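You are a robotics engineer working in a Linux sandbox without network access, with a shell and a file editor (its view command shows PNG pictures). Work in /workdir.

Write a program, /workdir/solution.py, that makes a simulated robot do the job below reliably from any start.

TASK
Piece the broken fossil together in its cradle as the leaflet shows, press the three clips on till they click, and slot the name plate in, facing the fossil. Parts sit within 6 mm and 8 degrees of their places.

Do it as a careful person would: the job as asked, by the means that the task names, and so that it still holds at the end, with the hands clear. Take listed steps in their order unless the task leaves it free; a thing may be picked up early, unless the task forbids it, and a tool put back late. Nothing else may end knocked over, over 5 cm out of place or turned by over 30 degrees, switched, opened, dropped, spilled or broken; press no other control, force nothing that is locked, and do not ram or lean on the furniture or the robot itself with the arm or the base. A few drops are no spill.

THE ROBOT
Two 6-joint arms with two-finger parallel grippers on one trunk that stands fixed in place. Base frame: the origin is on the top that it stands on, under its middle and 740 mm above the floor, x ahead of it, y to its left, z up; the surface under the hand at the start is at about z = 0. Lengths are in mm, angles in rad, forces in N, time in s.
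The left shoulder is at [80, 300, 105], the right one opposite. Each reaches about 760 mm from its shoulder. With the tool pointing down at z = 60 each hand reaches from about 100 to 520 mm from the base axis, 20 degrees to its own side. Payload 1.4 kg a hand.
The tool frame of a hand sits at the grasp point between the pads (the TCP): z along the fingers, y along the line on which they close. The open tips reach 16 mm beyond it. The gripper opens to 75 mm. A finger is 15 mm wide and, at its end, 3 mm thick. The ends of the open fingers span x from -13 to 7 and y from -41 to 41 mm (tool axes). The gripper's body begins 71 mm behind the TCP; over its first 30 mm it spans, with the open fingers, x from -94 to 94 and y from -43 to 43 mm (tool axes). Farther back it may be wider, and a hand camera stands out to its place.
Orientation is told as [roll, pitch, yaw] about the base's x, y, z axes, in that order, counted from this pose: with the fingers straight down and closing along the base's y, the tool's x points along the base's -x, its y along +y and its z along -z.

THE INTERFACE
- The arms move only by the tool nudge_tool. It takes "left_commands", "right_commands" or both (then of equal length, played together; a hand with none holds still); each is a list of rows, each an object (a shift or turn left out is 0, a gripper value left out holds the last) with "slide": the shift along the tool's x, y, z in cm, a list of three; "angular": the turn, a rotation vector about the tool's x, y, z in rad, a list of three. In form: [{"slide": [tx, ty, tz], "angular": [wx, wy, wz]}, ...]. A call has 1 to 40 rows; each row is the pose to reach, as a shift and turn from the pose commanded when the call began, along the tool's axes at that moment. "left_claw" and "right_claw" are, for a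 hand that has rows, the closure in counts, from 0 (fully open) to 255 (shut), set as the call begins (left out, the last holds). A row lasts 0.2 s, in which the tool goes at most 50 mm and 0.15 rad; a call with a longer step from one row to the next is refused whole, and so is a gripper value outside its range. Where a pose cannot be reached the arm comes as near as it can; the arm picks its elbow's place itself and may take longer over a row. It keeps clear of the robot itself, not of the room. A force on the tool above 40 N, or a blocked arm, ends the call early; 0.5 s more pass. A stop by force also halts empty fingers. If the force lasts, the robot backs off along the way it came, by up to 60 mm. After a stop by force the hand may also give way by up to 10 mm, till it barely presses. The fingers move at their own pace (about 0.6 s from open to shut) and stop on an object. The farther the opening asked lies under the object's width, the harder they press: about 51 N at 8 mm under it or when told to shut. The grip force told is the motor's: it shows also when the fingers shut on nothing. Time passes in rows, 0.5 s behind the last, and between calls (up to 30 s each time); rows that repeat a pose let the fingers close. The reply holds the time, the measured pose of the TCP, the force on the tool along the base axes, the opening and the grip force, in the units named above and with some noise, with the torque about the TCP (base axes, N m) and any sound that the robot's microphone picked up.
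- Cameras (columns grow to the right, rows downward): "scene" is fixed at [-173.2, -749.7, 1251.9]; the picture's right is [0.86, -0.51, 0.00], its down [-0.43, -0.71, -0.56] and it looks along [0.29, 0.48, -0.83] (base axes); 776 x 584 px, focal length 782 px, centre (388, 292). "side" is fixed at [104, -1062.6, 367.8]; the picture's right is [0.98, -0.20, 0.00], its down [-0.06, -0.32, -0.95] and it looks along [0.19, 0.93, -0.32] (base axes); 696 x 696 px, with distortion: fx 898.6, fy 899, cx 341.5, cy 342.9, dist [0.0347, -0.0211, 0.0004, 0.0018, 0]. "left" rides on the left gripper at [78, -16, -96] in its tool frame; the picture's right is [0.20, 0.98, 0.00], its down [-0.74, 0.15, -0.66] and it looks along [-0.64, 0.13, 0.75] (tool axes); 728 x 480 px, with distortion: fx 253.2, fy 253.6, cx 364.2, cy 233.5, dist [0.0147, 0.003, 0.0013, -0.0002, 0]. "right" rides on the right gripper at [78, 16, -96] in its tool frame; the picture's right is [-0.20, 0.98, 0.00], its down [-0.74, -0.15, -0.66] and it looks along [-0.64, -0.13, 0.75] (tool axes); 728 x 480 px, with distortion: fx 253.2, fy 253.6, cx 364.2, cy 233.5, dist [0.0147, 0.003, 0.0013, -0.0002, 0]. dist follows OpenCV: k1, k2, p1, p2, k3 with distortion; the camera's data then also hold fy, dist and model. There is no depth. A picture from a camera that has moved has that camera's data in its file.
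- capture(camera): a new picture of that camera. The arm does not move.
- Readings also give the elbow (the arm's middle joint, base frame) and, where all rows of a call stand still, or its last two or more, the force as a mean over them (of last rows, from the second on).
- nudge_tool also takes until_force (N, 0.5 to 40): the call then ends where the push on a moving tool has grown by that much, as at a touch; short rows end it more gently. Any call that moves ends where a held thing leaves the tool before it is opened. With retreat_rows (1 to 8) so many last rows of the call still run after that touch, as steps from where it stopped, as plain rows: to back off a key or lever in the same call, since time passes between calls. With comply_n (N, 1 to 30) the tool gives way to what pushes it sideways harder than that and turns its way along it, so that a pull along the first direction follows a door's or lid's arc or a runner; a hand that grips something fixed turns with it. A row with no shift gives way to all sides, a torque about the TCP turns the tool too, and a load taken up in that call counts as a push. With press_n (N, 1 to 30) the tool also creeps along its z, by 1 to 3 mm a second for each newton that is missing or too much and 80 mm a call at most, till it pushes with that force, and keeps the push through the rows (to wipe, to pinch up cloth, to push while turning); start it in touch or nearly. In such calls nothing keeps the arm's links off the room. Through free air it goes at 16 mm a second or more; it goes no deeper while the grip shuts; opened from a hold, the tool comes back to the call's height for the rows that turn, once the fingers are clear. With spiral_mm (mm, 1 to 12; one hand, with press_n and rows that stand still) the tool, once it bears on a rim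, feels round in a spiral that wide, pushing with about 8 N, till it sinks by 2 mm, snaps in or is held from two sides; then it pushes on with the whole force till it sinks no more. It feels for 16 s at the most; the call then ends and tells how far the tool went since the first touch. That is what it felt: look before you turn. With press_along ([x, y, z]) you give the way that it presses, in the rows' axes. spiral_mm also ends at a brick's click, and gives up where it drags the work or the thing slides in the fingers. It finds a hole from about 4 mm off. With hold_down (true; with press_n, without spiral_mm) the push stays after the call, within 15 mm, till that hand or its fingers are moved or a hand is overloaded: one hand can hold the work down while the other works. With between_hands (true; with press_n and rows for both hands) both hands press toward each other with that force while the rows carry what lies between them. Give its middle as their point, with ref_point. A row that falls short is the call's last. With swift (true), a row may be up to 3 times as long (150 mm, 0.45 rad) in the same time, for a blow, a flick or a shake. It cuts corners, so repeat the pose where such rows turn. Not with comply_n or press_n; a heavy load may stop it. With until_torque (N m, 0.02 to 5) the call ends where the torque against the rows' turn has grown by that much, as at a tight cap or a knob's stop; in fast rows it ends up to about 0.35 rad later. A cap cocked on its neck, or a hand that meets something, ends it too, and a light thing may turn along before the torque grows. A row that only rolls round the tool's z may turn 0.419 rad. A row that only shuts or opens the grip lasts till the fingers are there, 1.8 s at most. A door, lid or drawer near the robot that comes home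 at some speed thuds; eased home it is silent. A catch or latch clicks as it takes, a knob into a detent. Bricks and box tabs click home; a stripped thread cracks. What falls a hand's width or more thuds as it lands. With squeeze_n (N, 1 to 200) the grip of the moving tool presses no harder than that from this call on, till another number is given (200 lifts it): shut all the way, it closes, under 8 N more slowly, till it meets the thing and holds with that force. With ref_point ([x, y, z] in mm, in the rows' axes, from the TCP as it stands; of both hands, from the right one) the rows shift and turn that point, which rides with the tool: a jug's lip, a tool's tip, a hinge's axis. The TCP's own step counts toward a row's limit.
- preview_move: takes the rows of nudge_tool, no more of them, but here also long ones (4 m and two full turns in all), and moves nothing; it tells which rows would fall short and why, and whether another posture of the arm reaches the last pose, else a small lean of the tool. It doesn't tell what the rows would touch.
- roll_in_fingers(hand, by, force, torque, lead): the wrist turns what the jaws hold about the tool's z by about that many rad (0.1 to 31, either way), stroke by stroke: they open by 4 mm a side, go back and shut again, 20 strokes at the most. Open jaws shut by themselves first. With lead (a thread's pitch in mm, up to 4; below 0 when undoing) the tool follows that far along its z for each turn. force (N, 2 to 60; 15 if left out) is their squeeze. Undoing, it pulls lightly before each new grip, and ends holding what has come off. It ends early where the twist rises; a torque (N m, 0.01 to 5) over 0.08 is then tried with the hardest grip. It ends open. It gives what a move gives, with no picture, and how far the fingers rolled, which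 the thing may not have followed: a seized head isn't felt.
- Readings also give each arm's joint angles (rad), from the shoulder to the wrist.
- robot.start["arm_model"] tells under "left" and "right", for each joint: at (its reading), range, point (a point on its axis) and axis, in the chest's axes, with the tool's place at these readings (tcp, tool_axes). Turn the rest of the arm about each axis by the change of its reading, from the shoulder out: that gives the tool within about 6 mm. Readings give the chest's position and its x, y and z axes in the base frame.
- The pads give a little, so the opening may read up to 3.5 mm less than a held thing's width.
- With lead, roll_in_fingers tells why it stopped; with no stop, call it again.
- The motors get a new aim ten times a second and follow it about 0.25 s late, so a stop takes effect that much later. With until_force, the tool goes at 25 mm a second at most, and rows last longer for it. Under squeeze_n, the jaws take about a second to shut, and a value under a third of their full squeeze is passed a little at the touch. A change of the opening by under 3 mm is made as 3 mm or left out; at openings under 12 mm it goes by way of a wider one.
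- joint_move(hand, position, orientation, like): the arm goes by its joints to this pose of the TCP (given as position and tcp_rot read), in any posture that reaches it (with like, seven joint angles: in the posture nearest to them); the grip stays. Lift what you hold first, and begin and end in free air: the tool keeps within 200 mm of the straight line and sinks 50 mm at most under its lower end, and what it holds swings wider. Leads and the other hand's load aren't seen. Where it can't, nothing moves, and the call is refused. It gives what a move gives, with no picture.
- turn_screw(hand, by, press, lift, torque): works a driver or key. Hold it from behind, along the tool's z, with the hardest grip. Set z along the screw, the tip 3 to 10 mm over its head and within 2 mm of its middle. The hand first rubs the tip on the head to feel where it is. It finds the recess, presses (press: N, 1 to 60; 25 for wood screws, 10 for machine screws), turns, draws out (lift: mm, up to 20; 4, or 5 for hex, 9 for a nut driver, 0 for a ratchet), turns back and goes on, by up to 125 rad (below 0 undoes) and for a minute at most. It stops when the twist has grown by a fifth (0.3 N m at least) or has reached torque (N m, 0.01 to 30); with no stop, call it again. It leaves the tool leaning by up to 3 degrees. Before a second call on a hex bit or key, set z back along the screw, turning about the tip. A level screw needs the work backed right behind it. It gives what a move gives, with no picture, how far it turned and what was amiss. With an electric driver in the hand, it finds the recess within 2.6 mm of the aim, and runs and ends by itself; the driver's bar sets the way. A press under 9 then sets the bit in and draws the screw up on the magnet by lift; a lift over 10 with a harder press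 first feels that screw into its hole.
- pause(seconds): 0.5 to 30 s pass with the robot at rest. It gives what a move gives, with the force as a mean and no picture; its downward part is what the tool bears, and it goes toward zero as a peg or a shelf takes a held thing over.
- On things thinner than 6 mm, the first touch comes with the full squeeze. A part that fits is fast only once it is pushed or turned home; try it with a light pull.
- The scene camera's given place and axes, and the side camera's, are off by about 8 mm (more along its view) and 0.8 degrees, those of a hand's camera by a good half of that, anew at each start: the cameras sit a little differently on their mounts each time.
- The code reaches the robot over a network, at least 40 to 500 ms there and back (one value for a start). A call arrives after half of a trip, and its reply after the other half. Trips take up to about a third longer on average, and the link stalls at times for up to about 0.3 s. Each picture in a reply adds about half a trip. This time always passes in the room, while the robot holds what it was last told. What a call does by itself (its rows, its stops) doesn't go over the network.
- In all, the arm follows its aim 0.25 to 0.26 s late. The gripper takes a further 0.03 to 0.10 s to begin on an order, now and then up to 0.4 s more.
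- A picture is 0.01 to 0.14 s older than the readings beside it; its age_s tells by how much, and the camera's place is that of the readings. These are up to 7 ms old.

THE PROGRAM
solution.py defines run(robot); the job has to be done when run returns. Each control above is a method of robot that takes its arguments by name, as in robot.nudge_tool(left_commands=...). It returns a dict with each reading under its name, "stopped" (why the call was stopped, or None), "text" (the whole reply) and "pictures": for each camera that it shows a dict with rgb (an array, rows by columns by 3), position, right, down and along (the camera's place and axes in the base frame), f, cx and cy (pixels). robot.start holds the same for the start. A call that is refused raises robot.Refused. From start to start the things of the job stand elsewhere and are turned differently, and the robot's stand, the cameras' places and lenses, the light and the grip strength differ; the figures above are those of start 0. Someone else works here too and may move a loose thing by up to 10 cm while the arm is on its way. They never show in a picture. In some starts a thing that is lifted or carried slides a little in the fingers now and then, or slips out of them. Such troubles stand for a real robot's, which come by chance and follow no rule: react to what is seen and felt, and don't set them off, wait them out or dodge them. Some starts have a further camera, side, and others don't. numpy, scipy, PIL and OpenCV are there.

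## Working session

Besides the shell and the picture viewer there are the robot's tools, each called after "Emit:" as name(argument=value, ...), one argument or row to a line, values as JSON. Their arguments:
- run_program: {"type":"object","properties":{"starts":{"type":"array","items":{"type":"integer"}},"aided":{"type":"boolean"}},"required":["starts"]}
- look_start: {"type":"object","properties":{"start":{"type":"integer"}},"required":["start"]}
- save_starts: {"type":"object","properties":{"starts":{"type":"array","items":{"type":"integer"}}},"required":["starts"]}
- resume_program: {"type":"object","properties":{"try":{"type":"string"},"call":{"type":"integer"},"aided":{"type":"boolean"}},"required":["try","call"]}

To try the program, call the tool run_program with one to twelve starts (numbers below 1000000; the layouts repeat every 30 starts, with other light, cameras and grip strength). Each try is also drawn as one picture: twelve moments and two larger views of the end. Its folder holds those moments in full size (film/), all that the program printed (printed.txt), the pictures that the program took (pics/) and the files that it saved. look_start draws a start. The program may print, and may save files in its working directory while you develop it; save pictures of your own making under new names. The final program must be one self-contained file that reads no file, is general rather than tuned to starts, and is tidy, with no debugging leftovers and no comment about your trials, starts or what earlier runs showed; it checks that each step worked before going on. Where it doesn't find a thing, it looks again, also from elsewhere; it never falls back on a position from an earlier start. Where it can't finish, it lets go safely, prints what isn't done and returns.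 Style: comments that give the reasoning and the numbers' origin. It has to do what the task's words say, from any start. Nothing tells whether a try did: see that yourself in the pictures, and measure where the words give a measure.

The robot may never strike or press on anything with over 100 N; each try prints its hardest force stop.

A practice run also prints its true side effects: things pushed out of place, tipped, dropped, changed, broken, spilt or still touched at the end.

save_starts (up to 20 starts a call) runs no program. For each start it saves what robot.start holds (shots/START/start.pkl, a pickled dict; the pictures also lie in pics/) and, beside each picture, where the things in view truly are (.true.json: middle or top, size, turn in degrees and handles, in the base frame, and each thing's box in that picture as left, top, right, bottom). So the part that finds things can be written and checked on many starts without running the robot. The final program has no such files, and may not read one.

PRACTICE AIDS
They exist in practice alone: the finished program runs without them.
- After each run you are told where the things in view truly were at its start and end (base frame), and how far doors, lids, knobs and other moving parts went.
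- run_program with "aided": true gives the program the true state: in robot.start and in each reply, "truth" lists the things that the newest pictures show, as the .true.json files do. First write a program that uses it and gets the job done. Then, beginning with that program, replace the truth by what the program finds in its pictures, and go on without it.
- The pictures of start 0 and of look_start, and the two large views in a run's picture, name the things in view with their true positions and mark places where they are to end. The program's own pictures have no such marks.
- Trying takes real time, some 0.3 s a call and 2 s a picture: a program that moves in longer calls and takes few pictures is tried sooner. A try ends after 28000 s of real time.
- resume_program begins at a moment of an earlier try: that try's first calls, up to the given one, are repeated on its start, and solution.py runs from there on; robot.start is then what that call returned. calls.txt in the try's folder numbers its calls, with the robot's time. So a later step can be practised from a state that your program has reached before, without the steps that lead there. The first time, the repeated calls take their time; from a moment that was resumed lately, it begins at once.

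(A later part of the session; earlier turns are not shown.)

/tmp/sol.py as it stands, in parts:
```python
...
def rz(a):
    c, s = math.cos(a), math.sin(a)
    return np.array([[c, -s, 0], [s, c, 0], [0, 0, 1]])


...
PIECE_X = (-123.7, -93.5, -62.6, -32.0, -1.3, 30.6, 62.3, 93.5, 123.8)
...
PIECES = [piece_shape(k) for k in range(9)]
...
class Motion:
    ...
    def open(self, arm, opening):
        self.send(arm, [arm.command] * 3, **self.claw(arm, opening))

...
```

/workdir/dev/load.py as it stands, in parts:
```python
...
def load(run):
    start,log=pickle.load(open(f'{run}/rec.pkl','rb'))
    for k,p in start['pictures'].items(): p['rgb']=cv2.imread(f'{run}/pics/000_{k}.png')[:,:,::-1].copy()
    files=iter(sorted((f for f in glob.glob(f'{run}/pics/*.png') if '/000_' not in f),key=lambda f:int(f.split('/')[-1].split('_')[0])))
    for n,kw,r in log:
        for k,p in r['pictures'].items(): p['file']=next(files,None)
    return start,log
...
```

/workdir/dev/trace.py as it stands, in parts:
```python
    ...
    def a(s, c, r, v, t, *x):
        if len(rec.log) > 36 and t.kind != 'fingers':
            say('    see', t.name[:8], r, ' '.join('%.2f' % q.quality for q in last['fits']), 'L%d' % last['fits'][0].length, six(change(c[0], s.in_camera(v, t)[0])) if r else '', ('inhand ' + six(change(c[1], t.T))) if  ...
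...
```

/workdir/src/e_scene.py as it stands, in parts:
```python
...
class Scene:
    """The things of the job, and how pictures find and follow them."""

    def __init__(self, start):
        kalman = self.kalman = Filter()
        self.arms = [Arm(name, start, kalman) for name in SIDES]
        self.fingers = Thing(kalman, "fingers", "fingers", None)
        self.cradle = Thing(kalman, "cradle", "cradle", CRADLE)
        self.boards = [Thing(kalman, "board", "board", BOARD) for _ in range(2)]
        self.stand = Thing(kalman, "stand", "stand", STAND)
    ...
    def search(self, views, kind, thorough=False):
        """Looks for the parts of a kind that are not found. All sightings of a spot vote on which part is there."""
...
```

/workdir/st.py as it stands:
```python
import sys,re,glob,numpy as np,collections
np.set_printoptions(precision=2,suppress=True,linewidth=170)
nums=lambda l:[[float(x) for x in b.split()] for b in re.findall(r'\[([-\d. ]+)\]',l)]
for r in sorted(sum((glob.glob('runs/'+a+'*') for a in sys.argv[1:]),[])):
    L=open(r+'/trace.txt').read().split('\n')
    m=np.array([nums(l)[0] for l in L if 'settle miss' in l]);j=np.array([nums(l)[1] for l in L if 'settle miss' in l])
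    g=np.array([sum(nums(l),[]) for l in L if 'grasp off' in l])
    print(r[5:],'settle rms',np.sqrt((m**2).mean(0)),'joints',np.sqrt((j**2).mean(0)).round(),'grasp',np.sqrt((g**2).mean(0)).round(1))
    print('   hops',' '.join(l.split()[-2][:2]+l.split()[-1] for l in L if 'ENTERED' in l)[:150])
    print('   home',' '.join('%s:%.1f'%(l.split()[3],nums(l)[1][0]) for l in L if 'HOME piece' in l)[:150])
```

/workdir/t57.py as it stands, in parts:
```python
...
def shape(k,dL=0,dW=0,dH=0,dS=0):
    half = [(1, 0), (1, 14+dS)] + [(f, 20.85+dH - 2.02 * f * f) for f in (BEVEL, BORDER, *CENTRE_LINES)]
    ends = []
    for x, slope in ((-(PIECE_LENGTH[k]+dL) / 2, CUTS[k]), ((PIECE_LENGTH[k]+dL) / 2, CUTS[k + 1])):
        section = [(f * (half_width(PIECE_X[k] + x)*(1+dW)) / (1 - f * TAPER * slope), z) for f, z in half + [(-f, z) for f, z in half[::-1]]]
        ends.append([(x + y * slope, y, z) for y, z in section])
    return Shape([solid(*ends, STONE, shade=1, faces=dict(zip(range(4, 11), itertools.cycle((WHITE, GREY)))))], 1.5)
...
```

Emit:
run_program(
  starts=[16,7,3,8,24],
  aided=true,
)

```text
start 16: the program ran to its end; ended at 731 s after 391 calls; force stops 0; side effects: none; picture: runs/015_start16/film.png
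truly, at the start (base frame, mm): fossil cradle middle [301.0, 19.0, 18.0], turned 13.0 degrees; fossil piece middle [328.0, 207.0, 20.0], turned -79.0 degrees; fossil piece middle [263.0, -264.0, 20.0], turned 125.0 degrees; fossil piece middle [281.0, 269.0, 20.0], turned 114.0 degrees; fossil piece middle [263.0, 196.0, 20.0], turned 172.0 degrees; fossil piece middle [410.0, -301.0, 20.0], turned -77.0 degrees; fossil piece middle [234.0, 336.0, 20.0], turned -98.0 degrees; fossil piece middle [415.0, 180.0, 20.0], turned 87.0 degrees; fossil piece middle [326.0, -312.0, 20.0], turned -54.0 degrees; fossil piece middle [343.0, 280.0, 20.0], turned 41.0 degrees; name plate middle [415.0, -408.0, 32.0], turned -95.0 degrees; bridge clip middle [192.0, -400.0, 21.0], turned -158.0 degrees; bridge clip middle [284.0, -393.0, 25.0], turned 175.0 degrees; bridge clip middle [365.0, -400.0, 15.0], turned 20.0 degrees; shard board middle [328.0, 260.0, 6.0], turned -91.0 degrees; clip board middle [325.0, -350.0, 9.0], turned -95.0 degrees
truly, at the end (base frame, mm): fossil cradle middle [301.0, 19.0, 18.0], turned 13.0 degrees; fossil piece middle [185.0, -18.0, 37.0], turned 14.0 degrees; fossil piece middle [214.0, -7.0, 40.0], turned 113.0 degrees; fossil piece middle [244.0, -3.0, 37.0], turned 13.0 degrees; fossil piece middle [277.0, 5.0, 37.0], turned 13.0 degrees; fossil piece middle [302.0, 10.0, 37.0], turned 13.0 degrees; fossil piece middle [334.0, 18.0, 37.0], turned 13.0 degrees; fossil piece middle [365.0, 25.0, 37.0], turned 13.0 degrees; fossil piece middle [391.0, 32.0, 37.0], turned 13.0 degrees; fossil piece middle [421.0, 40.0, 37.0], turned 13.0 degrees; name plate middle [415.0, -408.0, 32.0], turned -95.0 degrees; bridge clip middle [192.0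, -399.0, 21.0], turned -159.0 degrees; bridge clip middle [284.0, -393.0, 25.0], turned 175.0 degrees; bridge clip middle [365.0, -400.0, 15.0], turned 7.0 degrees; clip board middle [325.0, -350.0, 9.0], turned -95.0 degrees; shard board middle [328.0, 260.0, 6.0], turned -91.0 degrees
270 Trying again: the piece 9 from the wide end does not go in.
390 Stopping: no arm can bring the piece 8 from the wide end to its place.
391 Not done: piece 8 from the wide end, clip 1, clip 2, clip 3, name plate

start 7: the program ran to its end; ended at 357 s after 144 calls; force stops 0; side effects: none; picture: runs/015_start7/film.png
truly, at the start (base frame, mm): fossil cradle middle [385.0, -128.0, 18.0], turned -96.0 degrees; fossil piece middle [275.0, 252.0, 20.0], turned -94.0 degrees; fossil piece middle [234.0, -357.0, 20.0], turned 60.0 degrees; fossil piece middle [437.0, 246.0, 20.0], turned 0.0 degrees; fossil piece middle [258.0, 117.0, 20.0], turned 20.0 degrees; fossil piece middle [412.0, -371.0, 20.0], turned -69.0 degrees; fossil piece middle [222.0, 270.0, 20.0], turned -178.0 degrees; fossil piece middle [411.0, 133.0, 20.0], turned 73.0 degrees; fossil piece middle [330.0, -375.0, 20.0], turned -63.0 degrees; fossil piece middle [343.0, 220.0, 20.0], turned -20.0 degrees; name plate middle [432.0, -476.0, 32.0], turned -87.0 degrees; bridge clip middle [230.0, -515.0, 21.0], turned -55.0 degrees; bridge clip middle [354.0, -434.0, 15.0], turned 86.0 degrees; bridge clip middle [391.0, -520.0, 21.0], turned -159.0 degrees; shard board middle [321.0, 188.0, 6.0], turned -98.0 degrees; clip board middle [335.0, -432.0, 9.0], turned -87.0 degrees
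truly, at the end (base frame, mm): fossil cradle middle [385.0, -128.0, 18.0], turned -96.0 degrees; fossil piece middle [275.0, 252.0, 20.0], turned -94.0 degrees; fossil piece middle [234.0, -357.0, 20.0], turned 60.0 degrees; fossil piece middle [437.0, 246.0, 20.0], turned 0.0 degrees; fossil piece middle [258.0, 117.0, 20.0], turned 20.0 degrees; fossil piece middle [412.0, -371.0, 20.0], turned -69.0 degrees; fossil piece middle [222.0, 270.0, 20.0], turned -178.0 degrees; fossil piece middle [411.0, 133.0, 20.0], turned 73.0 degrees; fossil piece middle [327.0, -377.0, 20.0], turned -143.0 degrees; fossil piece middle [363.0, -248.0, 37.0], turned -97.0 degrees; name plate middle [432.0, -476.0, 32.0], turned -87.0 degrees; bridge clip middle [231.0, -516.0, 21.0], turned -55.0 degrees; bridge clip middle [354.0, -434.0, 15.0], turned 86.0 degrees; bridge clip middle [392.0, -519.0, 21.0], turned -158.0 degrees; clip board middle [335.0, -432.0, 9.0], turned -87.0 degrees; shard board middle [321.0, 188.0, 6.0], turned -98.0 degrees
84 Trying again: the piece 2 from the wide end slipped out.
143 Stopping: the piece 2 from the wide end is nowhere to be seen.
144 Not done: piece 2 from the wide end, piece 3 from the wide end, piece 4 from the wide end, piece 5 from the wide end, piece 6 from the wide end, piece 7 from the wide end, piece 8 from the wide end, piece 9 from the wide end, clip 1, clip 2, clip 3, name plate

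start 3: the program ran to its end; ended at 878 s after 490 calls; force stops 0; side effects: none; picture: runs/015_start3/film.png
truly, at the start (base frame, mm): fossil cradle middle [296.0, -171.0, 18.0], turned -155.0 degrees; fossil piece middle [305.0, 93.0, 20.0], turned 175.0 degrees; fossil piece middle [242.0, -414.0, 20.0], turned -111.0 degrees; fossil piece middle [412.0, 165.0, 20.0], turned -151.0 degrees; fossil piece middle [237.0, 206.0, 20.0], turned 122.0 degrees; fossil piece middle [388.0, -389.0, 20.0], turned 177.0 degrees; fossil piece middle [229.0, 137.0, 20.0], turned 176.0 degrees; fossil piece middle [385.0, 54.0, 20.0], turned -91.0 degrees; fossil piece middle [305.0, -411.0, 20.0], turned -157.0 degrees; fossil piece middle [317.0, 165.0, 20.0], turned -111.0 degrees; name plate middle [417.0, -524.0, 32.0], turned -91.0 degrees; bridge clip middle [217.0, -526.0, 15.0], turned 8.0 degrees; bridge clip middle [227.0, -608.0, 6.0], turned -97.0 degrees; bridge clip middle [356.0, -549.0, 15.0], turned -99.0 degrees; clip board middle [323.0, -471.0, 9.0], turned -91.0 degrees; shard board middle [310.0, 115.0, 6.0], turned -97.0 degrees
truly, at the end (base frame, mm): fossil cradle middle [296.0, -171.0, 18.0], turned -155.0 degrees; fossil piece middle [403.0, -113.0, 37.0], turned -155.0 degrees; fossil piece middle [379.0, -123.0, 37.0], turned -155.0 degrees; fossil piece middle [352.0, -137.0, 37.0], turned -155.0 degrees; fossil piece middle [320.0, -151.0, 37.0], turned -155.0 degrees; fossil piece middle [296.0, -162.0, 37.0], turned -154.0 degrees; fossil piece middle [266.0, -177.0, 37.0], turned -155.0 degrees; fossil piece middle [235.0, -191.0, 37.0], turned -155.0 degrees; fossil piece middle [210.0, -204.0, 37.0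], turned -155.0 degrees; fossil piece middle [181.0, -216.0, 37.0], turned -155.0 degrees; name plate middle [320.0, -221.0, 49.0], turned -154.0 degrees; bridge clip middle [377.0, -124.0, 42.0], turned -155.0 degrees; bridge clip middle [209.0, -204.0, 42.0], turned 26.0 degrees; bridge clip middle [293.0, -164.0, 42.0], turned -154.0 degrees; clip board middle [323.0, -472.0, 9.0], turned -91.0 degrees; shard board middle [310.0, 115.0, 6.0], turned -97.0 degrees
490 The fossil is mounted.

start 8: the program ran to its end; ended at 682 s after 434 calls; force stops 0; side effects: none; picture: runs/015_start8/film.png
truly, at the start (base frame, mm): fossil cradle middle [238.0, -143.0, 18.0], turned 167.0 degrees; fossil piece middle [135.0, 130.0, 16.0], turned -114.0 degrees; fossil piece middle [202.0, -382.0, 20.0], turned -105.0 degrees; fossil piece middle [329.0, 197.0, 20.0], turned -114.0 degrees; fossil piece middle [198.0, 112.0, 20.0], turned -98.0 degrees; fossil piece middle [354.0, -346.0, 20.0], turned 35.0 degrees; fossil piece middle [135.0, 242.0, 11.0], turned 12.0 degrees; fossil piece middle [324.0, 89.0, 20.0], turned 64.0 degrees; fossil piece middle [283.0, -374.0, 20.0], turned -61.0 degrees; fossil piece middle [211.0, 222.0, 20.0], turned 161.0 degrees; name plate middle [387.0, -473.0, 32.0], turned -85.0 degrees; bridge clip middle [210.0, -447.0, 15.0], turned -94.0 degrees; bridge clip middle [285.0, -553.0, 21.0], turned -13.0 degrees; bridge clip middle [311.0, -444.0, 15.0], turned -119.0 degrees; clip board middle [288.0, -430.0, 9.0], turned -85.0 degrees; shard board middle [280.0, 165.0, 6.0], turned -90.0 degrees
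truly, at the end (base frame, mm): fossil cradle middle [238.0, -142.0, 18.0], turned 167.0 degrees; fossil piece middle [135.0, 130.0, 16.0], turned -114.0 degrees; fossil piece middle [339.0, -157.0, 37.0], turned 167.0 degrees; fossil piece middle [306.0, -150.0, 37.0], turned 167.0 degrees; fossil piece middle [271.0, -142.0, 37.0], turned 167.0 degrees; fossil piece middle [247.0, -136.0, 37.0], turned 167.0 degrees; fossil piece middle [211.0, -128.0, 37.0], turned 168.0 degrees; fossil piece middle [179.0, -121.0, 37.0], turned 167.0 degrees; fossil piece middle [152.0, -115.0, 37.0], turned 167.0 degrees; fossil piece middle [121.0, -108.0, 37.0], turned 167.0 degrees; name plate middle [387.0, -473.0, 32.0], turned -85.0 degrees; bridge clip middle [210.0, -447.0, 15.0], turned -93.0 degrees; bridge clip middle [285.0, -553.0, 21.0], turned -14.0 degrees; bridge clip middle [311.0, -444.0, 15.0], turned -112.0 degrees; clip board middle [288.0, -430.0, 9.0], turned -85.0 degrees; shard board middle [280.0, 165.0, 6.0], turned -90.0 degrees
432 Stopping: the piece 8 from the wide end could not be put in.
434 Not done: piece 8 from the wide end, piece 9 from the wide end, clip 1, clip 2, clip 3, name plate

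start 24: the program ran to its end; ended at 1069 s after 594 calls; force stops 0; side effects: none; picture: runs/015_start24/film.png
truly, at the start (base frame, mm): fossil cradle middle [305.0, -125.0, 18.0], turned -53.0 degrees; fossil piece middle [325.0, 109.0, 20.0], turned -9.0 degrees; fossil piece middle [482.0, -560.0, 11.0], turned 147.0 degrees; fossil piece middle [358.0, 266.0, 20.0], turned -179.0 degrees; fossil piece middle [217.0, 143.0, 20.0], turned 83.0 degrees; fossil piece middle [411.0, -378.0, 20.0], turned -72.0 degrees; fossil piece middle [401.0, 193.0, 20.0], turned 64.0 degrees; fossil piece middle [397.0, 109.0, 20.0], turned 140.0 degrees; fossil piece middle [288.0, -423.0, 20.0], turned -169.0 degrees; fossil piece middle [319.0, 168.0, 20.0], turned -75.0 degrees; name plate middle [425.0, -485.0, 32.0], turned -90.0 degrees; bridge clip middle [345.0, -587.0, 6.0], turned -68.0 degrees; bridge clip middle [228.0, -349.0, 21.0], turned 107.0 degrees; bridge clip middle [343.0, -416.0, 15.0], turned 2.0 degrees; clip board middle [330.0, -435.0, 9.0], turned -90.0 degrees; shard board middle [321.0, 177.0, 6.0], turned -85.0 degrees
truly, at the end (base frame, mm): fossil cradle middle [305.0, -125.0, 18.0], turned -53.0 degrees; fossil piece middle [225.0, -33.0, 37.0], turned -52.0 degrees; fossil piece middle [241.0, -55.0, 37.0], turned -53.0 degrees; fossil piece middle [260.0, -78.0, 37.0], turned -53.0 degrees; fossil piece middle [280.0, -105.0, 37.0], turned -53.0 degrees; fossil piece middle [295.0, -126.0, 37.0], turned -53.0 degrees; fossil piece middle [317.0, -153.0, 37.0], turned -53.0 degrees; fossil piece middle [336.0, -180.0, 37.0], turned -53.0 degrees; fossil piece middle [354.0, -202.0, 37.0], turned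 -53.0 degrees; fossil piece middle [373.0, -227.0, 37.0], turned -51.0 degrees; name plate middle [348.0, -91.0, 53.0], turned -52.0 degrees; bridge clip middle [355.0, -204.0, 42.0], turned -52.0 degrees; bridge clip middle [299.0, -130.0, 42.0], turned 127.0 degrees; bridge clip middle [243.0, -56.0, 42.0], turned 127.0 degrees; clip board middle [329.0, -435.0, 9.0], turned -90.0 degrees; shard board middle [321.0, 177.0, 6.0], turned -85.0 degrees
140 Trying again: the piece 4 from the wide end does not show between the fingers.
147 Trying again: the piece 4 from the wide end does not show between the fingers.
154 Trying again: the piece 4 from the wide end does not show between the fingers.
217 Trying again: the piece 6 from the wide end slipped out.
378 Trying again: the piece 9 from the wide end does not go in.
534 Trying again: the name plate is not where it was.
593 Stopping: the name plate is nowhere to be seen.
594 Not done: name plate
```

```bash
cd /workdir && ls runs | tail -6 && python st.py 015; ./tr 015_start3 36 300 | grep -E "slide|HOME|ENTERED" | cut -c1-110 | head -30
```

```text
014_start7
015_start16
015_start24
015_start3
015_start7
015_start8
015_start16 settle rms [0.75 0.63 2.49] joints [2. 5. 5. 5. 5. 2.] grasp [0.2 0.1 0.1 0.6 0.5 0.8]
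   hops pi1 pi1 pi1 pi2 pi1 pi1 pi1 pi1 pi15
   home 1:-0.9 2:0.1 3:-0.9 4:-0.5 5:-1.3 6:-3.0 7:-3.1 8:-4.0 9:0.1 1:-0.4 2:-0.6 3:-1.2 4:-1.3 5:-2.1 6:-3.7 7:3.9 9:0.2
015_start24 settle rms [1.09 0.96 1.7 ] joints [2. 4. 7. 5. 3. 3.] grasp [0.1 0.2 0.2 1.1 0.7 1.2]
   hops pi1 pi2 pi1 pi2 pi2 pi1 pi1 pi1 pi1 pi1 cl1 cl1 cl1 pl1
   home 1:0.1 2:-0.6 3:-1.7 4:-3.2 5:-3.0 6:-4.7 7:-5.1 8:-6.9 8:-4.5 9:-1.1 1:-0.3 2:-0.8 3:-1.7 4:-2.4 5:-3.3 6:-2.3 7:-3.6 8:-1.4 9:-1.3
015_start3 settle rms [0.79 0.54 1.06] joints [2. 3. 4. 3. 2. 3.] grasp [0.7 0.8 0.1 0.7 0.7 0.7]
   hops pi1 pi1 pi3 pi1 pi1 pi1 pi1 pi1 pi10 pi1 pi1 cl2 cl1 cl1 pl1
   home 1:-0.4 2:-0.3 3:-1.1 4:-1.5 5:-1.9 6:-3.7 7:-3.9 8:-5.3 9:0.4 1:-0.1 2:0.5 3:-1.1 4:-1.3 5:-1.8 6:-2.9 7:-6.1 8:-3.2 9:-0.2 7:-5.3 7:-1.8 1:0.2 2:0.7 
015_start7 settle rms [1.28 2.23 1.76] joints [ 3.  6. 14.  6.  3.  3.] grasp [0.2 0.2 0.1 2.1 2.3 1.3]
   hops pi2
   home 1:-0.0
015_start8 settle rms [0.7  0.86 1.04] joints [2. 4. 6. 3. 3. 2.] grasp [0.2 0.1 0.1 0.5 0.5 0.6]
   hops pi3 pi1 pi1 pi2 pi1 pi1 pi2 pi1 pi1 pi1 pi1 pi1 pi1 pi1 pi1 pi1 pi1
   home 1:0.1 2:0.2 3:-2.2 4:-1.9 5:-3.7 6:-4.3 7:-3.9 8:-6.5 8:-6.1 8:-6.4 8:-7.6 8:-6.5 8:-7.1 8:-7.1 8:-5.9 8:-6.9 8:-7.4
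 70   ENTERED piece 1
 73     slide 2.7 -> [-0.0 0.5 0.0][1.8 0.2 0.2]
 77   HOME piece 1 from the wide end True [0.0 1.1 -0.0][-0.4 -0.2 -0.1]
 94   ENTERED piece 1
 97     slide 2.7 -> [-0.2 0.3 -0.1][3.5 0.2 -0.3]
101   HOME piece 2 from the wide end True [0.4 0.3 -0.4][-0.3 0.5 -0.5]
121   ENTERED piece 3
124     slide 2.7 -> [-0.2 0.4 0.1][1.9 -0.2 0.1]
128   HOME piece 3 from the wide end True [0.3 1.4 -0.1][-1.1 0.2 -0.1]
145   ENTERED piece 1
148     slide 2.7 -> [-0.3 0.6 0.1][2.7 -0.7 1.1]
152   HOME piece 4 from the wide end True [0.0 0.5 -0.4][-1.5 -0.1 1.0]
169   ENTERED piece 1
172     slide 2.7 -> [-0.1 0.8 0.0][1.7 0.1 0.6]
176   HOME piece 5 from the wide end True [0.2 0.3 -0.0][-1.9 -0.2 0.5]
211   ENTERED piece 1
214     slide 2.7 -> [-0.2 1.3 0.1][1.1 -0.4 1.1]
218   HOME piece 6 from the wide end True [0.5 2.0 -0.1][-3.7 0.4 1.1]
235   ENTERED piece 1
237     slide 2.3 -> [0.0 0.3 -0.1][2.2 -0.2 1.2]
241   HOME piece 7 from the wide end True [0.4 -0.2 1.0][-3.9 -0.1 1.4]
257   ENTERED piece 1
260     slide 1.9 -> [-0.1 0.9 -0.1][0.9 0.2 0.9]
264   HOME piece 8 from the wide end True [0.1 1.2 -0.0][-5.3 -0.1 0.9]
294   ENTERED piece 10
294     slide -2.4 -> [0.1 0.4 -0.3][1.7 0.2 1.3]
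298   HOME piece 9 from the wide end True [0.3 1.4 -0.7][0.4 0.4 1.1]
300   HOME piece 1 from the wide end True [-0.4 0.5 -0.1][-0.1 -0.3 -0.4]
300   HOME piece 2 from the wide end True [1.2 -1.1 -0.6][0.5 0.8 -1.0]
300   HOME piece 3 from the wide end True [0.5 2.3 -0.2][-1.1 0.1 0.2]
```

```bash
cd /workdir && ls runs/015_start3 runs/015_start3/film | head -40; tail -3 runs/015_start3/calls.txt | cut -c1-200; tail -3 runs/015_start3/printed.txt | cut -c1-300
```

```text
runs/015_start3:
calls.txt
film
film.png
pics
printed.txt
rec.pkl
solution.py
trace.txt

runs/015_start3/film:
00_0s.png
01_27s.png
02_87s.png
03_114s.png
04_146s.png
05_212s.png
06_264s.png
07_378s.png
08_468s.png
09_581s.png
10_800s.png
11_878s.png
488 875.6 s nudge_tool
489 875.8 s capture
490 878.2 s nudge_tool
490 The fossil is mounted.
```

```bash
cd /workdir && cat > tru.py <<'E'
from dev.load import *
def show(name,c,yaw,pts):
    pts=np.array(pts,float).reshape(-1,2);x=((pts-c)@rz(np.radians(yaw))[:2,:2])[:,0];x=np.sort(x)[::-1]
    print(name,np.array([v-PIECE_X[8-i]-PIECES[8-i].centre[0] for i,v in enumerate(x)]).round(1))
if __name__=='__main__':
    show('b16',(301,19),13,[247,-2,280,7,305,11,337,20,368,25,393,33,424,39])
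    show('b4',(278,103),-154,[352,148,327,134,296,119,273,110,244,94,215,82,191,69,163,57])
    show('b7',(384.5,-128),-96,[385,-41,384,-71,380,-104,375,-129,374,-162,368,-193,367,-220,363,-250])
    show('b3',(296,-171),-155,[371,-127,345,-140,314,-155,290,-164,261,-180,232,-191,209,-205,181,-217])
    show('s3',(296,-171),-155,[403,-113,379,-123,352,-137,320,-151,296,-162,266,-177,235,-191,210,-204,181,-216])
    show('s8',(238,-142.5),167,[339,-157,306,-150,271,-142,247,-136,211,-128,179,-121,152,-115,121,-108])
    show('s24',(305,-125),-53,[225,-33,241,-55,260,-78,280,-105,295,-126,317,-153,336,-180,354,-202,373,-227])
E
python tru.py; python -c "
from dev.load import *
print([round(float(PIECE_X[k]+PIECES[k].centre[0]),1) for k in range(8,-1,-1)])"
```

```text
b16 [1.6 1.6 3.3 4.1 5.  6.2 6.4]
b4 [0.8 1.9 2.5 3.3 4.3 6.1 6.1 7.7]
b7 [0.9 2.1 3.  3.7 4.9 5.9 7.1 7.4]
b3 [0.9 2.  3.1 4.3 5.4 6.2 6.2 7.4]
s3 [ 0.5  0.7  0.4 -1.5 -0.9 -0.9 -1.4 -1.6 -0.5]
s8 [-1.  -1.2 -1.  -1.7 -4.4 -2.7 -4.2 -7.7]
s24 [-0.3 -0.2 -0.8 -1.7 -2.3 -1.7 -0.9 -0.5 -0.6]
[122.7, 91.2, 63.4, 31.2, -2.9, -29.3, -63.7, -93.9, -121.0]
```

View /workdir/runs/015_start3/film.png

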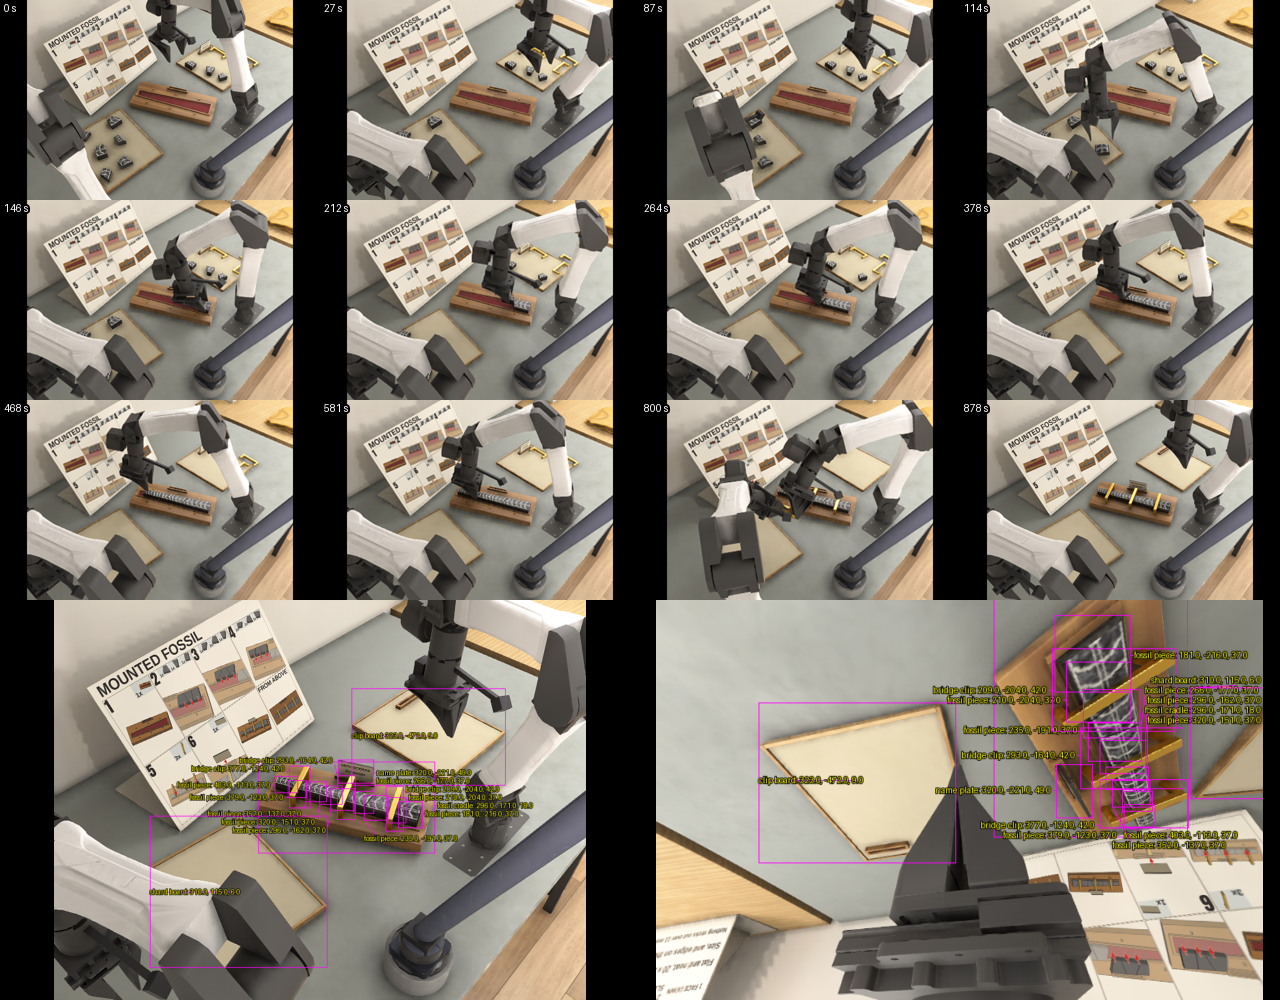

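```bash
cd /workdir && W=135 ./tr 015_start16 228 300 | grep -v -E "see piece . +True|settle" | head -75
```

```text
233   grasp off [-0.0 -0.1 0.0][-0.4 0.7 -0.6] width 24.1 of 23.8
235 STEP ('home', 'left', '0.4', '[-0.00 0.02 -1.00]', '[-1.8 -0.3 24.2]', '[182 -17 26]')
235 INSERT piece 9 from the wide end
237   OFFSET [-0.2 -0.1 -0.1][2.7 1.2 46.8]
239     see piece 8  None 0.00 L45  
239   OFFSET [0.0 0.2 -0.0][-2.3 -0.1 25.6]
241   OFFSET [-0.5 -13.3 0.5][-2.3 -1.1 18.2]
242     hop [1.3 0.8 0.0][-4.5 5.0 5.2] F [1.2 0.0 6.6]
243     hop [1.2 0.9 0.1][-3.9 4.2 4.9] F [0.0 -1.1 6.5]
244     see piece 8  False 0.19 0.31 L310  
244   OFFSET [1.1 -0.3 -0.2][-6.6 5.1 6.0]
245     hop [0.8 0.5 0.3][-1.0 3.5 6.1] F [0.6 -0.7 8.5]
246     hop [1.5 0.9 0.2][-1.4 3.5 6.1] F [0.3 -0.5 7.1]
247     hop [1.7 0.9 0.2][-0.8 3.5 6.1] F [0.4 0.7 5.9]
248     hop [1.7 1.0 0.2][-0.6 3.0 6.1] F [0.5 0.0 6.0]
249     see piece 8  False 0.20 0.24 L259  
249   OFFSET [1.7 0.3 -0.0][-3.0 3.5 6.5]
250     hop [2.5 1.1 0.1][-1.3 3.0 6.4] F [-0.9 1.4 6.5]
251     hop [2.3 1.1 0.1][-0.8 2.8 6.5] F [-0.2 -1.3 5.4]
252     hop [2.5 1.3 0.1][-1.8 2.3 6.6] F [1.1 1.2 6.7]
253     hop [2.7 1.6 0.2][-1.1 2.2 6.4] F [0.4 1.3 6.7]
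254     see piece 8  False 0.22 0.23 L286  
254   OFFSET [2.8 1.2 0.1][-3.5 2.5 6.8]
255     hop [2.8 1.3 -0.1][-1.2 2.7 6.8] F [0.5 -0.7 7.5]
256     hop [3.4 1.7 -0.1][-1.5 2.4 6.8] F [0.1 0.3 6.9]
257     hop [3.3 1.9 -0.0][-1.0 2.5 6.7] F [-0.5 0.0 7.0]
258     hop [3.3 1.9 -0.0][-1.8 2.4 6.8] F [0.4 -0.1 7.2]
259     see piece 8  False 0.22 0.25 L309  
259   OFFSET [3.2 1.5 -0.1][-4.7 2.9 6.2]
260     hop [3.0 1.8 -0.1][0.8 -1.3 6.7] F [-0.9 0.6 5.6]
261     hop [2.0 1.9 0.1][0.9 -1.1 6.7] F [2.5 -2.0 7.6]
262     hop [2.4 1.7 0.0][-0.0 -1.9 6.5] F [-0.2 -0.5 6.7]
263     hop [2.4 1.6 -0.1][1.2 -1.7 6.3] F [-0.7 -0.1 6.6]
264     see piece 8  False 0.13 0.22 L313  
264   OFFSET [2.4 1.7 -0.1][-1.6 -1.6 6.5]
265     hop [2.0 2.3 0.1][-0.5 -1.8 6.9] F [1.6 -2.2 7.7]
266     hop [2.4 2.2 0.2][1.0 -1.9 6.6] F [-2.1 2.9 8.6]
267     hop [1.6 1.9 0.2][0.9 -1.6 6.3] F [0.6 0.0 6.5]
268     hop [1.8 1.5 0.0][-0.3 -2.0 6.6] F [0.4 0.4 7.5]
269     see piece 8  False 0.14 0.22 L317  
269   OFFSET [1.8 2.0 0.2][-2.4 -1.8 7.1]
270     hop [1.9 1.7 0.3][1.8 -3.3 6.8] F [0.3 -0.6 7.0]
270 PRINT Trying again: the piece 9 from the wide end does not go in.
270 STEP ('home', 'left', '2.4', '[-0.28 0.02 -0.96]', '[2.7 -0.2 24.9]', '[182 -18 26]')
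270 INSERT piece 9 from the wide end
273     see piece 8  None 0.00 L39  
273   OFFSET [1.0 -1.3 0.2][3.4 -0.9 39.1]
275     see piece 8  False 0.15 0.21 L172  
275   OFFSET [0.8 -1.0 -0.0][-1.1 1.3 19.6]
277     see piece 8  False 0.12 0.25 L314  
277   OFFSET [0.0 0.5 0.2][-1.1 0.8 5.6]
278     hop [-0.3 0.2 0.2][0.8 -0.1 3.8] F [1.7 -2.0 3.1]
279     hop [-0.1 0.2 0.1][0.6 -0.3 4.2] F [1.2 0.5 1.0]
280     see piece 8  False 0.13 0.20 L369  
280   OFFSET [-0.1 0.5 0.2][-1.9 0.2 4.3]
281     hop [-0.2 0.2 0.2][0.6 -0.2 3.9] F [2.3 -1.6 4.4]
282     hop [-0.2 0.2 0.2][0.5 -0.6 4.0] F [1.6 -0.3 2.6]
283     hop [-0.3 0.2 0.3][0.5 -0.4 4.1] F [1.8 -0.2 3.3]
284     hop [-0.3 0.2 0.3][0.4 -0.1 3.8] F [2.1 -1.3 3.1]
285     see piece 8  False 0.16 0.27 L366  
285   OFFSET [-0.3 0.5 0.3][-2.1 0.2 3.7]
286     hop [-0.4 -0.2 -0.1][0.5 -2.0 6.4] F [1.7 -1.4 4.5]
287     hop [-0.3 -0.0 0.1][0.7 1.0 4.0] F [3.0 -1.5 2.9]
288     hop [-0.3 -0.0 -0.2][-1.7 -0.1 3.9] F [1.0 -0.1 3.3]
289     hop [-0.7 -0.1 -0.0][0.3 -1.7 6.7] F [1.0 -1.3 4.5]
290     see piece 8  False 0.11 0.23 L318  
290   OFFSET [-0.7 7.2 -0.4][-2.8 -1.7 8.0]
291     hop [0.0 0.4 -0.2][-1.7 2.6 6.9] F [2.6 -1.4 6.2]
292     hop [-0.6 0.2 -0.2][-0.9 -2.4 6.6] F [1.4 -0.8 5.1]
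293     hop [-0.5 0.2 -0.1][0.8 0.3 4.3] F [0.9 -1.2 3.3]
294     hop [-0.5 0.1 -0.2][-1.6 0.4 4.3] F [1.5 -1.0 3.8]
295     see piece 8  False 0.15 0.28 L295  
295   OFFSET [-0.4 6.2 -0.4][-4.7 0.6 5.5]
296     hop [-0.0 0.3 0.2][1.9 -0.4 2.7] F [1.4 -0.3 1.5]
297     see piece 8  False 0.23 0.38 L293  
```

```bash
cd /workdir && W=135 ./tr 015_start7 74 92 | grep -v -E "see (piece|clip) . +True" | head -24; ls runs/015_start7/pics | awk -F_ '$1>=78 && $1<=92' | grep png | tr '\n' ' '
```

```text
 77   HOME piece 1 from the wide end True [0.5 -1.0 -0.1][-0.0 -0.5 1.3]
 77 ==== INSTALL piece 2 from the wide end t=159
 77 STEP ('home', 'right', '0.9', '[0.15 0.00 -0.99]', '[0.1 0.0 24.3]', '[365 -223 26]')
 77 PICK piece 2 from the wide end
 80     settle miss [-0.6 0.8 1.4] [-3 -7 3 1 7 -4]
 82     settle miss [1.0 -0.4 0.6] [-2 2 -5 2 3 1]
 83   grasp off [-0.1 0.1 0.1][-0.9 0.7 -0.5] width 44.1 of 44.4
 84 PRINT Trying again: the piece 2 from the wide end slipped out.
 84 FIND piece 2 from the wide end
081_right.png 084_right.png 086_right.png 090_right.png 
```

```bash
cd /workdir && cat > cr.py <<'E'
import sys,cv2,numpy as np
# cr.py run box zoom files...
run=sys.argv[1];x0,y0,x1,y1=map(int,sys.argv[2].split(','));z=float(sys.argv[3]);ims=[]
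for f in sys.argv[4:]:
    im=cv2.resize(cv2.imread(f'runs/{run}/pics/{f}.png')[y0:y1,x0:x1],None,fx=z,fy=z,interpolation=cv2.INTER_CUBIC);cv2.putText(im,f,(4,14),0,.5,(255,255,255),1);ims.append(im)
n=max(1,1300//ims[0].shape[1]);n=min(n,len(ims));ims+=[ims[0]*0]*(-len(ims)%n)
cv2.imwrite('v/a.png',np.vstack([np.hstack(ims[i:i+n]) for i in range(0,len(ims),n)]))
E
python cr.py 015_start7 250,60,480,290 1.8 081_right 086_right 090_right; python - <<'E'
import pickle
s,l=pickle.load(open('/workdir/runs/015_start7/rec.pkl','rb'))
for i in (82,83): print(l[i][2]['text'][:600], l[i][2]['stopped'], len(l[i][1]['right_commands']))
E
```

```text
time_s: 172.8
left_position: [201.6, 342.8, 150.9]
left_tcp_rot: [-0.002, -0.003, 0.003]
left_contact_force: [0.2, -0.2, -0.5]
left_mean force: [0.51, -0.16, 0.07]
left_moment: [-0.01, -0.05, -0.02]
left_width: 57.8
left_finger_force: 0.1
left_joint angles: [-0.229, -0.307, 0.0, 1.981, 1.466, 1.567, -0.227]
left_elbow: [2.0, 285.9, 357.0]
right_position: [331.8, -378.2, 33.8]
right_tcp_rot: [-0.018, -0.155, -1.065]
right_contact_force: [-1.4, 0.6, 0.6]
right_mean force: [-0.99, 0.36, -0.1]
right_moment: [0.02, 0.0, 0.01]
right_width: 44.1
right_finger_force: 26.6
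right_joint angles: [-0.314, 0 None 7
time_s: 175.4
left_position: [201.9, 342.7, 150.9]
left_tcp_rot: [-0.004, -0.003, 0.003]
left_contact_force: [-0.1, -1.2, -1.0]
left_moment: [-0.06, 0.02, 0.03]
left_width: 57.8
left_finger_force: 0.0
left_joint angles: [-0.229, -0.307, 0.0, 1.981, 1.464, 1.567, -0.225]
left_elbow: [2.0, 285.9, 357.0]
right_position: [330.1, -377.6, 96.8]
right_tcp_rot: [-0.017, -0.152, -1.068]
right_contact_force: [-0.2, 1.1, 0.0]
right_moment: [-0.02, 0.01, -0.02]
right_width: 15.6
right_finger_force: 0.0
right_joint angles: [-0.318, 0.068, 0.0, 1.85, 1.122, 1.688, 0.745]
right_elbow: [95.8, -312.0, 368.0]
r stopped in row 7 (right hand): the held thing left the tool; the commanded pose is now the measured one 7
```

View /workdir/v/a.png

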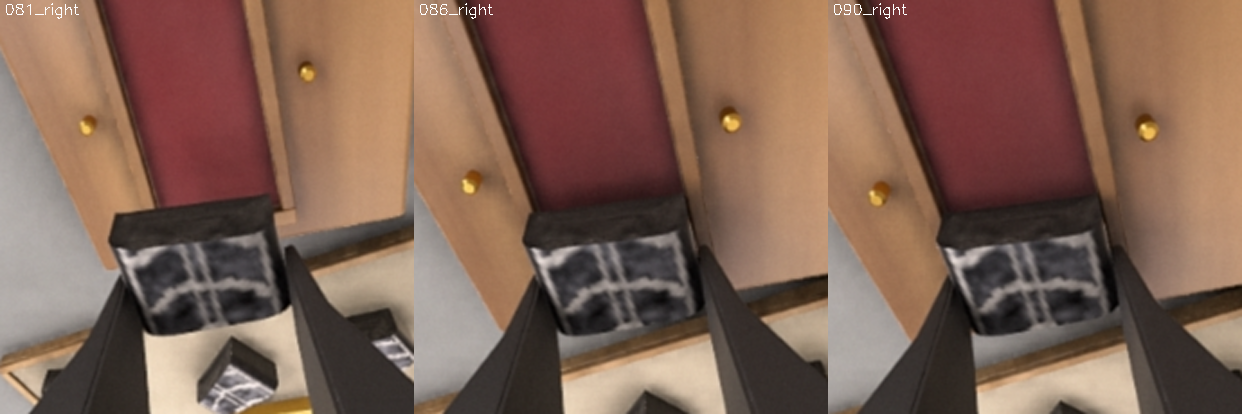

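```bash
cd /workdir && cat > cr.py <<'E'
import sys,cv2,numpy as np
from dev.load import load
# cr.py run box zoom from to [max]
run=sys.argv[1];x0,y0,x1,y1=map(int,sys.argv[2].split(','));z=float(sys.argv[3]);ims=[]
st,log=load('runs/'+run);a,b=int(sys.argv[4]),int(sys.argv[5])
for i,(n,kw,r) in enumerate(log,1):
    if a<=i<=b and n=='capture':
        f=list(r['pictures'].values())[0]['file']
        im=cv2.resize(cv2.imread(f)[y0:y1,x0:x1],None,fx=z,fy=z,interpolation=cv2.INTER_CUBIC);cv2.putText(im,'%d %s'%(i,kw['camera']),(4,14),0,.5,(255,255,255),1);ims.append(im)
ims=ims[:int(sys.argv[6]) if len(sys.argv)>6 else 6]
n=max(1,1300//ims[0].shape[1]);n=min(n,len(ims));ims+=[ims[0]*0]*(-len(ims)%n)
cv2.imwrite('v/a.png',np.vstack([np.hstack(ims[i:i+n]) for i in range(0,len(ims),n)]))
E
python cr.py 015_start7 250,50,480,280 1.8 81 92 3
```

```text
(no output)
```

View /workdir/v/a.png

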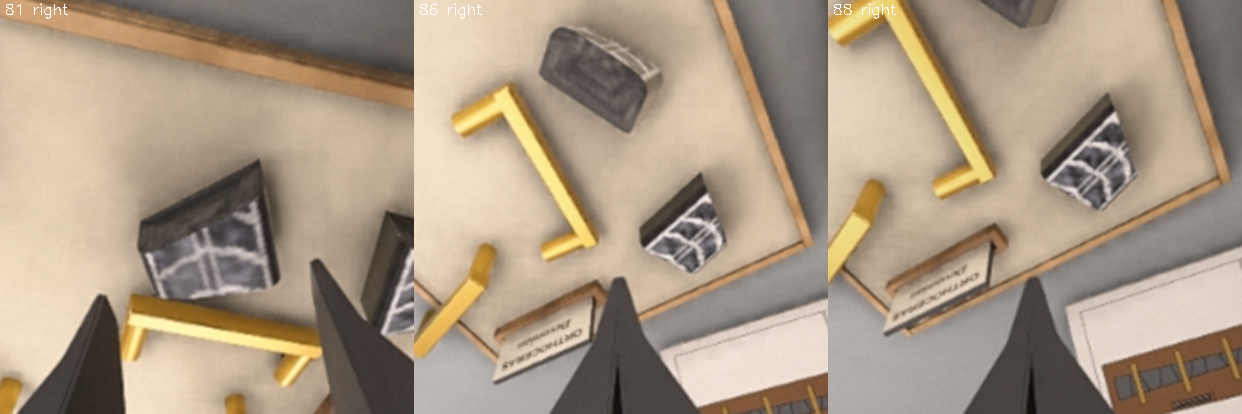

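```bash
cd /workdir && python - <<'E'
import pickle,glob,re
for r in sorted(glob.glob('runs/01[1-9]*')):
    try: s,l=pickle.load(open(r+'/rec.pkl','rb'))
    except: continue
    for i,(n,kw,rep) in enumerate(l):
        if n=='nudge_tool' and 'left the tool' in rep['text']:
            a='left' if 'left_commands' in kw else 'right'
            g=max(j for j in range(i) if 'squeeze_n' in l[j][1])
            print(r,i+1,'grasp at',g+1,re.search(r'stopped in row \d+',rep['text']).group(),'of',len(kw[a+'_commands']),'from',l[g][2][a+'_position'],'to',rep[a+'_position'])
E
W=140 ./tr 015_start24 133 158 | grep -v -E "see (piece|clip) . +True.*\] $|settle" | head -30; W=140 ./tr 015_start24 510 540 | grep -v -E "see (piece|clip) . +True|settle"
```

```text
runs/011_start16 138 grasp at 132 stopped in row 3 of 5 from [353.7, 308.7, 30.8] to [357.1, 307.9, 58.2]
runs/011_start16 477 grasp at 476 stopped in row 7 of 7 from [269.0, 194.9, 31.9] to [269.6, 194.9, 96.2]
runs/014_start7 63 grasp at 62 stopped in row 7 of 7 from [196.5, 45.3, 25.7] to [197.0, 44.3, 98.0]
runs/014_start7 170 grasp at 169 stopped in row 5 of 7 from [225.7, 271.1, 34.4] to [226.2, 271.3, 76.0]
runs/015_start24 217 grasp at 216 stopped in row 5 of 7 from [221.1, 130.4, 36.1] to [220.8, 131.0, 75.3]
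runs/015_start7 84 grasp at 83 stopped in row 7 of 7 from [331.8, -378.2, 33.8] to [330.1, -377.6, 96.8]
133     see piece 4  True 0.62 0.62 L487 [-0.5 0.9 0.8][-0.5 0.1 -0.2] inhand [-0.5 0.9 0.7][-0.5 0.1 -0.2]
133 STEP ('home', 'left', '0.4', '[0.45 0.00 -0.89]', '[-6.3 -0.2 25.4]', '[317 -146 26]')
133 INSERT piece 4 from the wide end
136     see piece 4  True 0.56 0.57 L476 [0.1 0.2 0.0][-0.0 0.1 0.0] inhand [0.1 0.2 0.0][-0.0 0.0 0.0]
136   OFFSET [0.3 0.7 0.8][0.0 3.0 44.8]
138     see piece 4  True 0.49 0.49 L401 [-0.0 0.1 0.1][0.0 -0.0 0.0] inhand [-0.0 0.1 0.1][0.0 -0.0 0.0]
138     see piece 3  None 0.00 L36  
138   OFFSET [-0.0 0.8 -0.1][-5.4 0.1 23.3]
140     see piece 4  None 0.45 0.45 L456  
140     see piece 4  None 0.45 0.45 L456  
140 PRINT Trying again: the piece 4 from the wide end does not show between the fingers.
140 STEP ('home', 'left', '2.4', '[0.45 -0.00 -0.89]', '[-6.4 -0.2 25.4]', '[317 -146 26]')
140 INSERT piece 4 from the wide end
143     see piece 4  True 0.57 0.58 L475 [0.1 -0.5 -0.0][0.2 0.0 0.0] inhand [0.1 -0.5 -0.0][0.2 0.0 0.0]
143   OFFSET [-0.1 -0.9 0.0][0.9 -1.5 48.4]
145     see piece 4  True 0.49 0.50 L393 [-0.1 0.2 -0.0][-0.0 -0.0 -0.0] inhand [-0.1 0.2 -0.0][-0.0 -0.0 -0.0]
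145     see piece 3  None 0.70 L75  
145   OFFSET [0.0 0.5 0.1][-4.6 1.9 25.1]
147     see piece 4  None 0.45 0.46 L458  
147     see piece 4  None 0.45 0.46 L458  
147 PRINT Trying again: the piece 4 from the wide end does not show between the fingers.
147 STEP ('home', 'left', '4.4', '[0.45 -0.00 -0.89]', '[-6.5 -0.2 25.4]', '[317 -146 26]')
147 INSERT piece 4 from the wide end
150     see piece 4  True 0.55 0.55 L443 [-0.1 -0.2 -0.0][0.2 -0.0 0.0] inhand [-0.1 -0.2 -0.0][0.2 -0.0 0.0]
150   OFFSET [-0.2 -0.5 -0.0][0.6 0.0 46.8]
152     see piece 4  True 0.51 0.52 L429 [-0.0 0.2 0.0][-0.0 0.0 -0.0] inhand [-0.0 0.2 0.0][-0.0 0.0 -0.0]
152     see piece 3  None 0.00 L49  
152   OFFSET [-0.0 0.5 -0.2][-4.5 -0.7 25.0]
154     see piece 4  None 0.41 0.45 L458  
154     see piece 4  None 0.41 0.46 L458  
510 ==== INSTALL name plate t=934
510 STEP ('home', 'right', '0.8', '[0.00 0.00 -1.00]', '[0.0 0.0 43.0]', '[347 -83 26]')
510 PICK name plate
513     see name pla True 0.55 L353 [0.8 0.6 -0.5][-0.1 0.8 0.0] 
515     see name pla True 0.57 0.56 L302 [-0.2 0.1 0.0][-0.3 -0.0 0.1] 
517   grasp off [-0.1 0.3 0.0][0.4 -0.4 0.0] width 3.2 of 3.8
519     see name pla True 0.47 0.44 L256 [-0.2 0.2 -0.0][-0.1 -0.2 0.0] inhand [-0.2 0.2 -0.0][-0.1 -0.2 0.0]
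519 STEP ('home', 'right', '0.4', '[-0.00 0.00 -1.00]', '[-0.6 0.0 42.9]', '[347 -83 26]')
519 INSERT name plate
521     see name pla True 0.62 0.66 L249 [0.4 -0.7 -0.0][0.2 0.1 -0.0] inhand [0.4 -0.7 -0.0][0.2 0.1 -0.0]
521   OFFSET [0.1 -0.7 0.1][-2.0 -1.6 51.7]
523     see name pla True 0.33 0.61 L252 [1.4 3.5 -0.7][-0.9 1.2 -5.2] inhand [1.4 3.5 -0.7][-0.9 1.2 -5.2]
523   OFFSET [1.3 3.3 -0.7][-0.9 0.9 16.1]
525     see name pla True 0.61 0.61 L332 [0.3 -0.1 -0.0][-0.3 0.2 0.2] inhand [0.3 -0.1 -0.0][-0.3 0.2 0.2]
525   OFFSET [0.2 -0.2 0.1][0.0 0.6 13.2]
526     hop [0.5 -0.2 -0.0][0.9 1.9 1.8] F [-1.0 -0.4 2.3]
527     see name pla None 0.42 0.46 L214  
527     see name pla True 0.42 0.57 L214 [-0.8 -1.9 0.4][1.3 -2.4 -0.3] inhand [-0.8 -1.9 0.4][1.3 -2.4 -0.3]
527   OFFSET [-0.2 -2.1 0.4][1.6 -0.5 1.8]
527   ENTERED plate 1
531     see name pla True 0.51 0.59 L374 [6.2 -1.4 -0.3][-4.9 6.1 8.4] 
531   HOME name plate False [6.0 -3.4 0.1][-4.0 5.6 10.0]
531 STEP ('home', 'right', '0.8', '[0.00 0.00 -1.00]', '[0.0 0.0 43.0]', '[347 -83 26]')
531 PICK name plate
534     see name pla False 0.43 L372  
534 PRINT Trying again: the name plate is not where it was.
534 FIND name plate
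```

```bash
cd /workdir && python cr.py 015_start24 290,50,440,290 1.7 521 537 10
```

```text
(no output)
```

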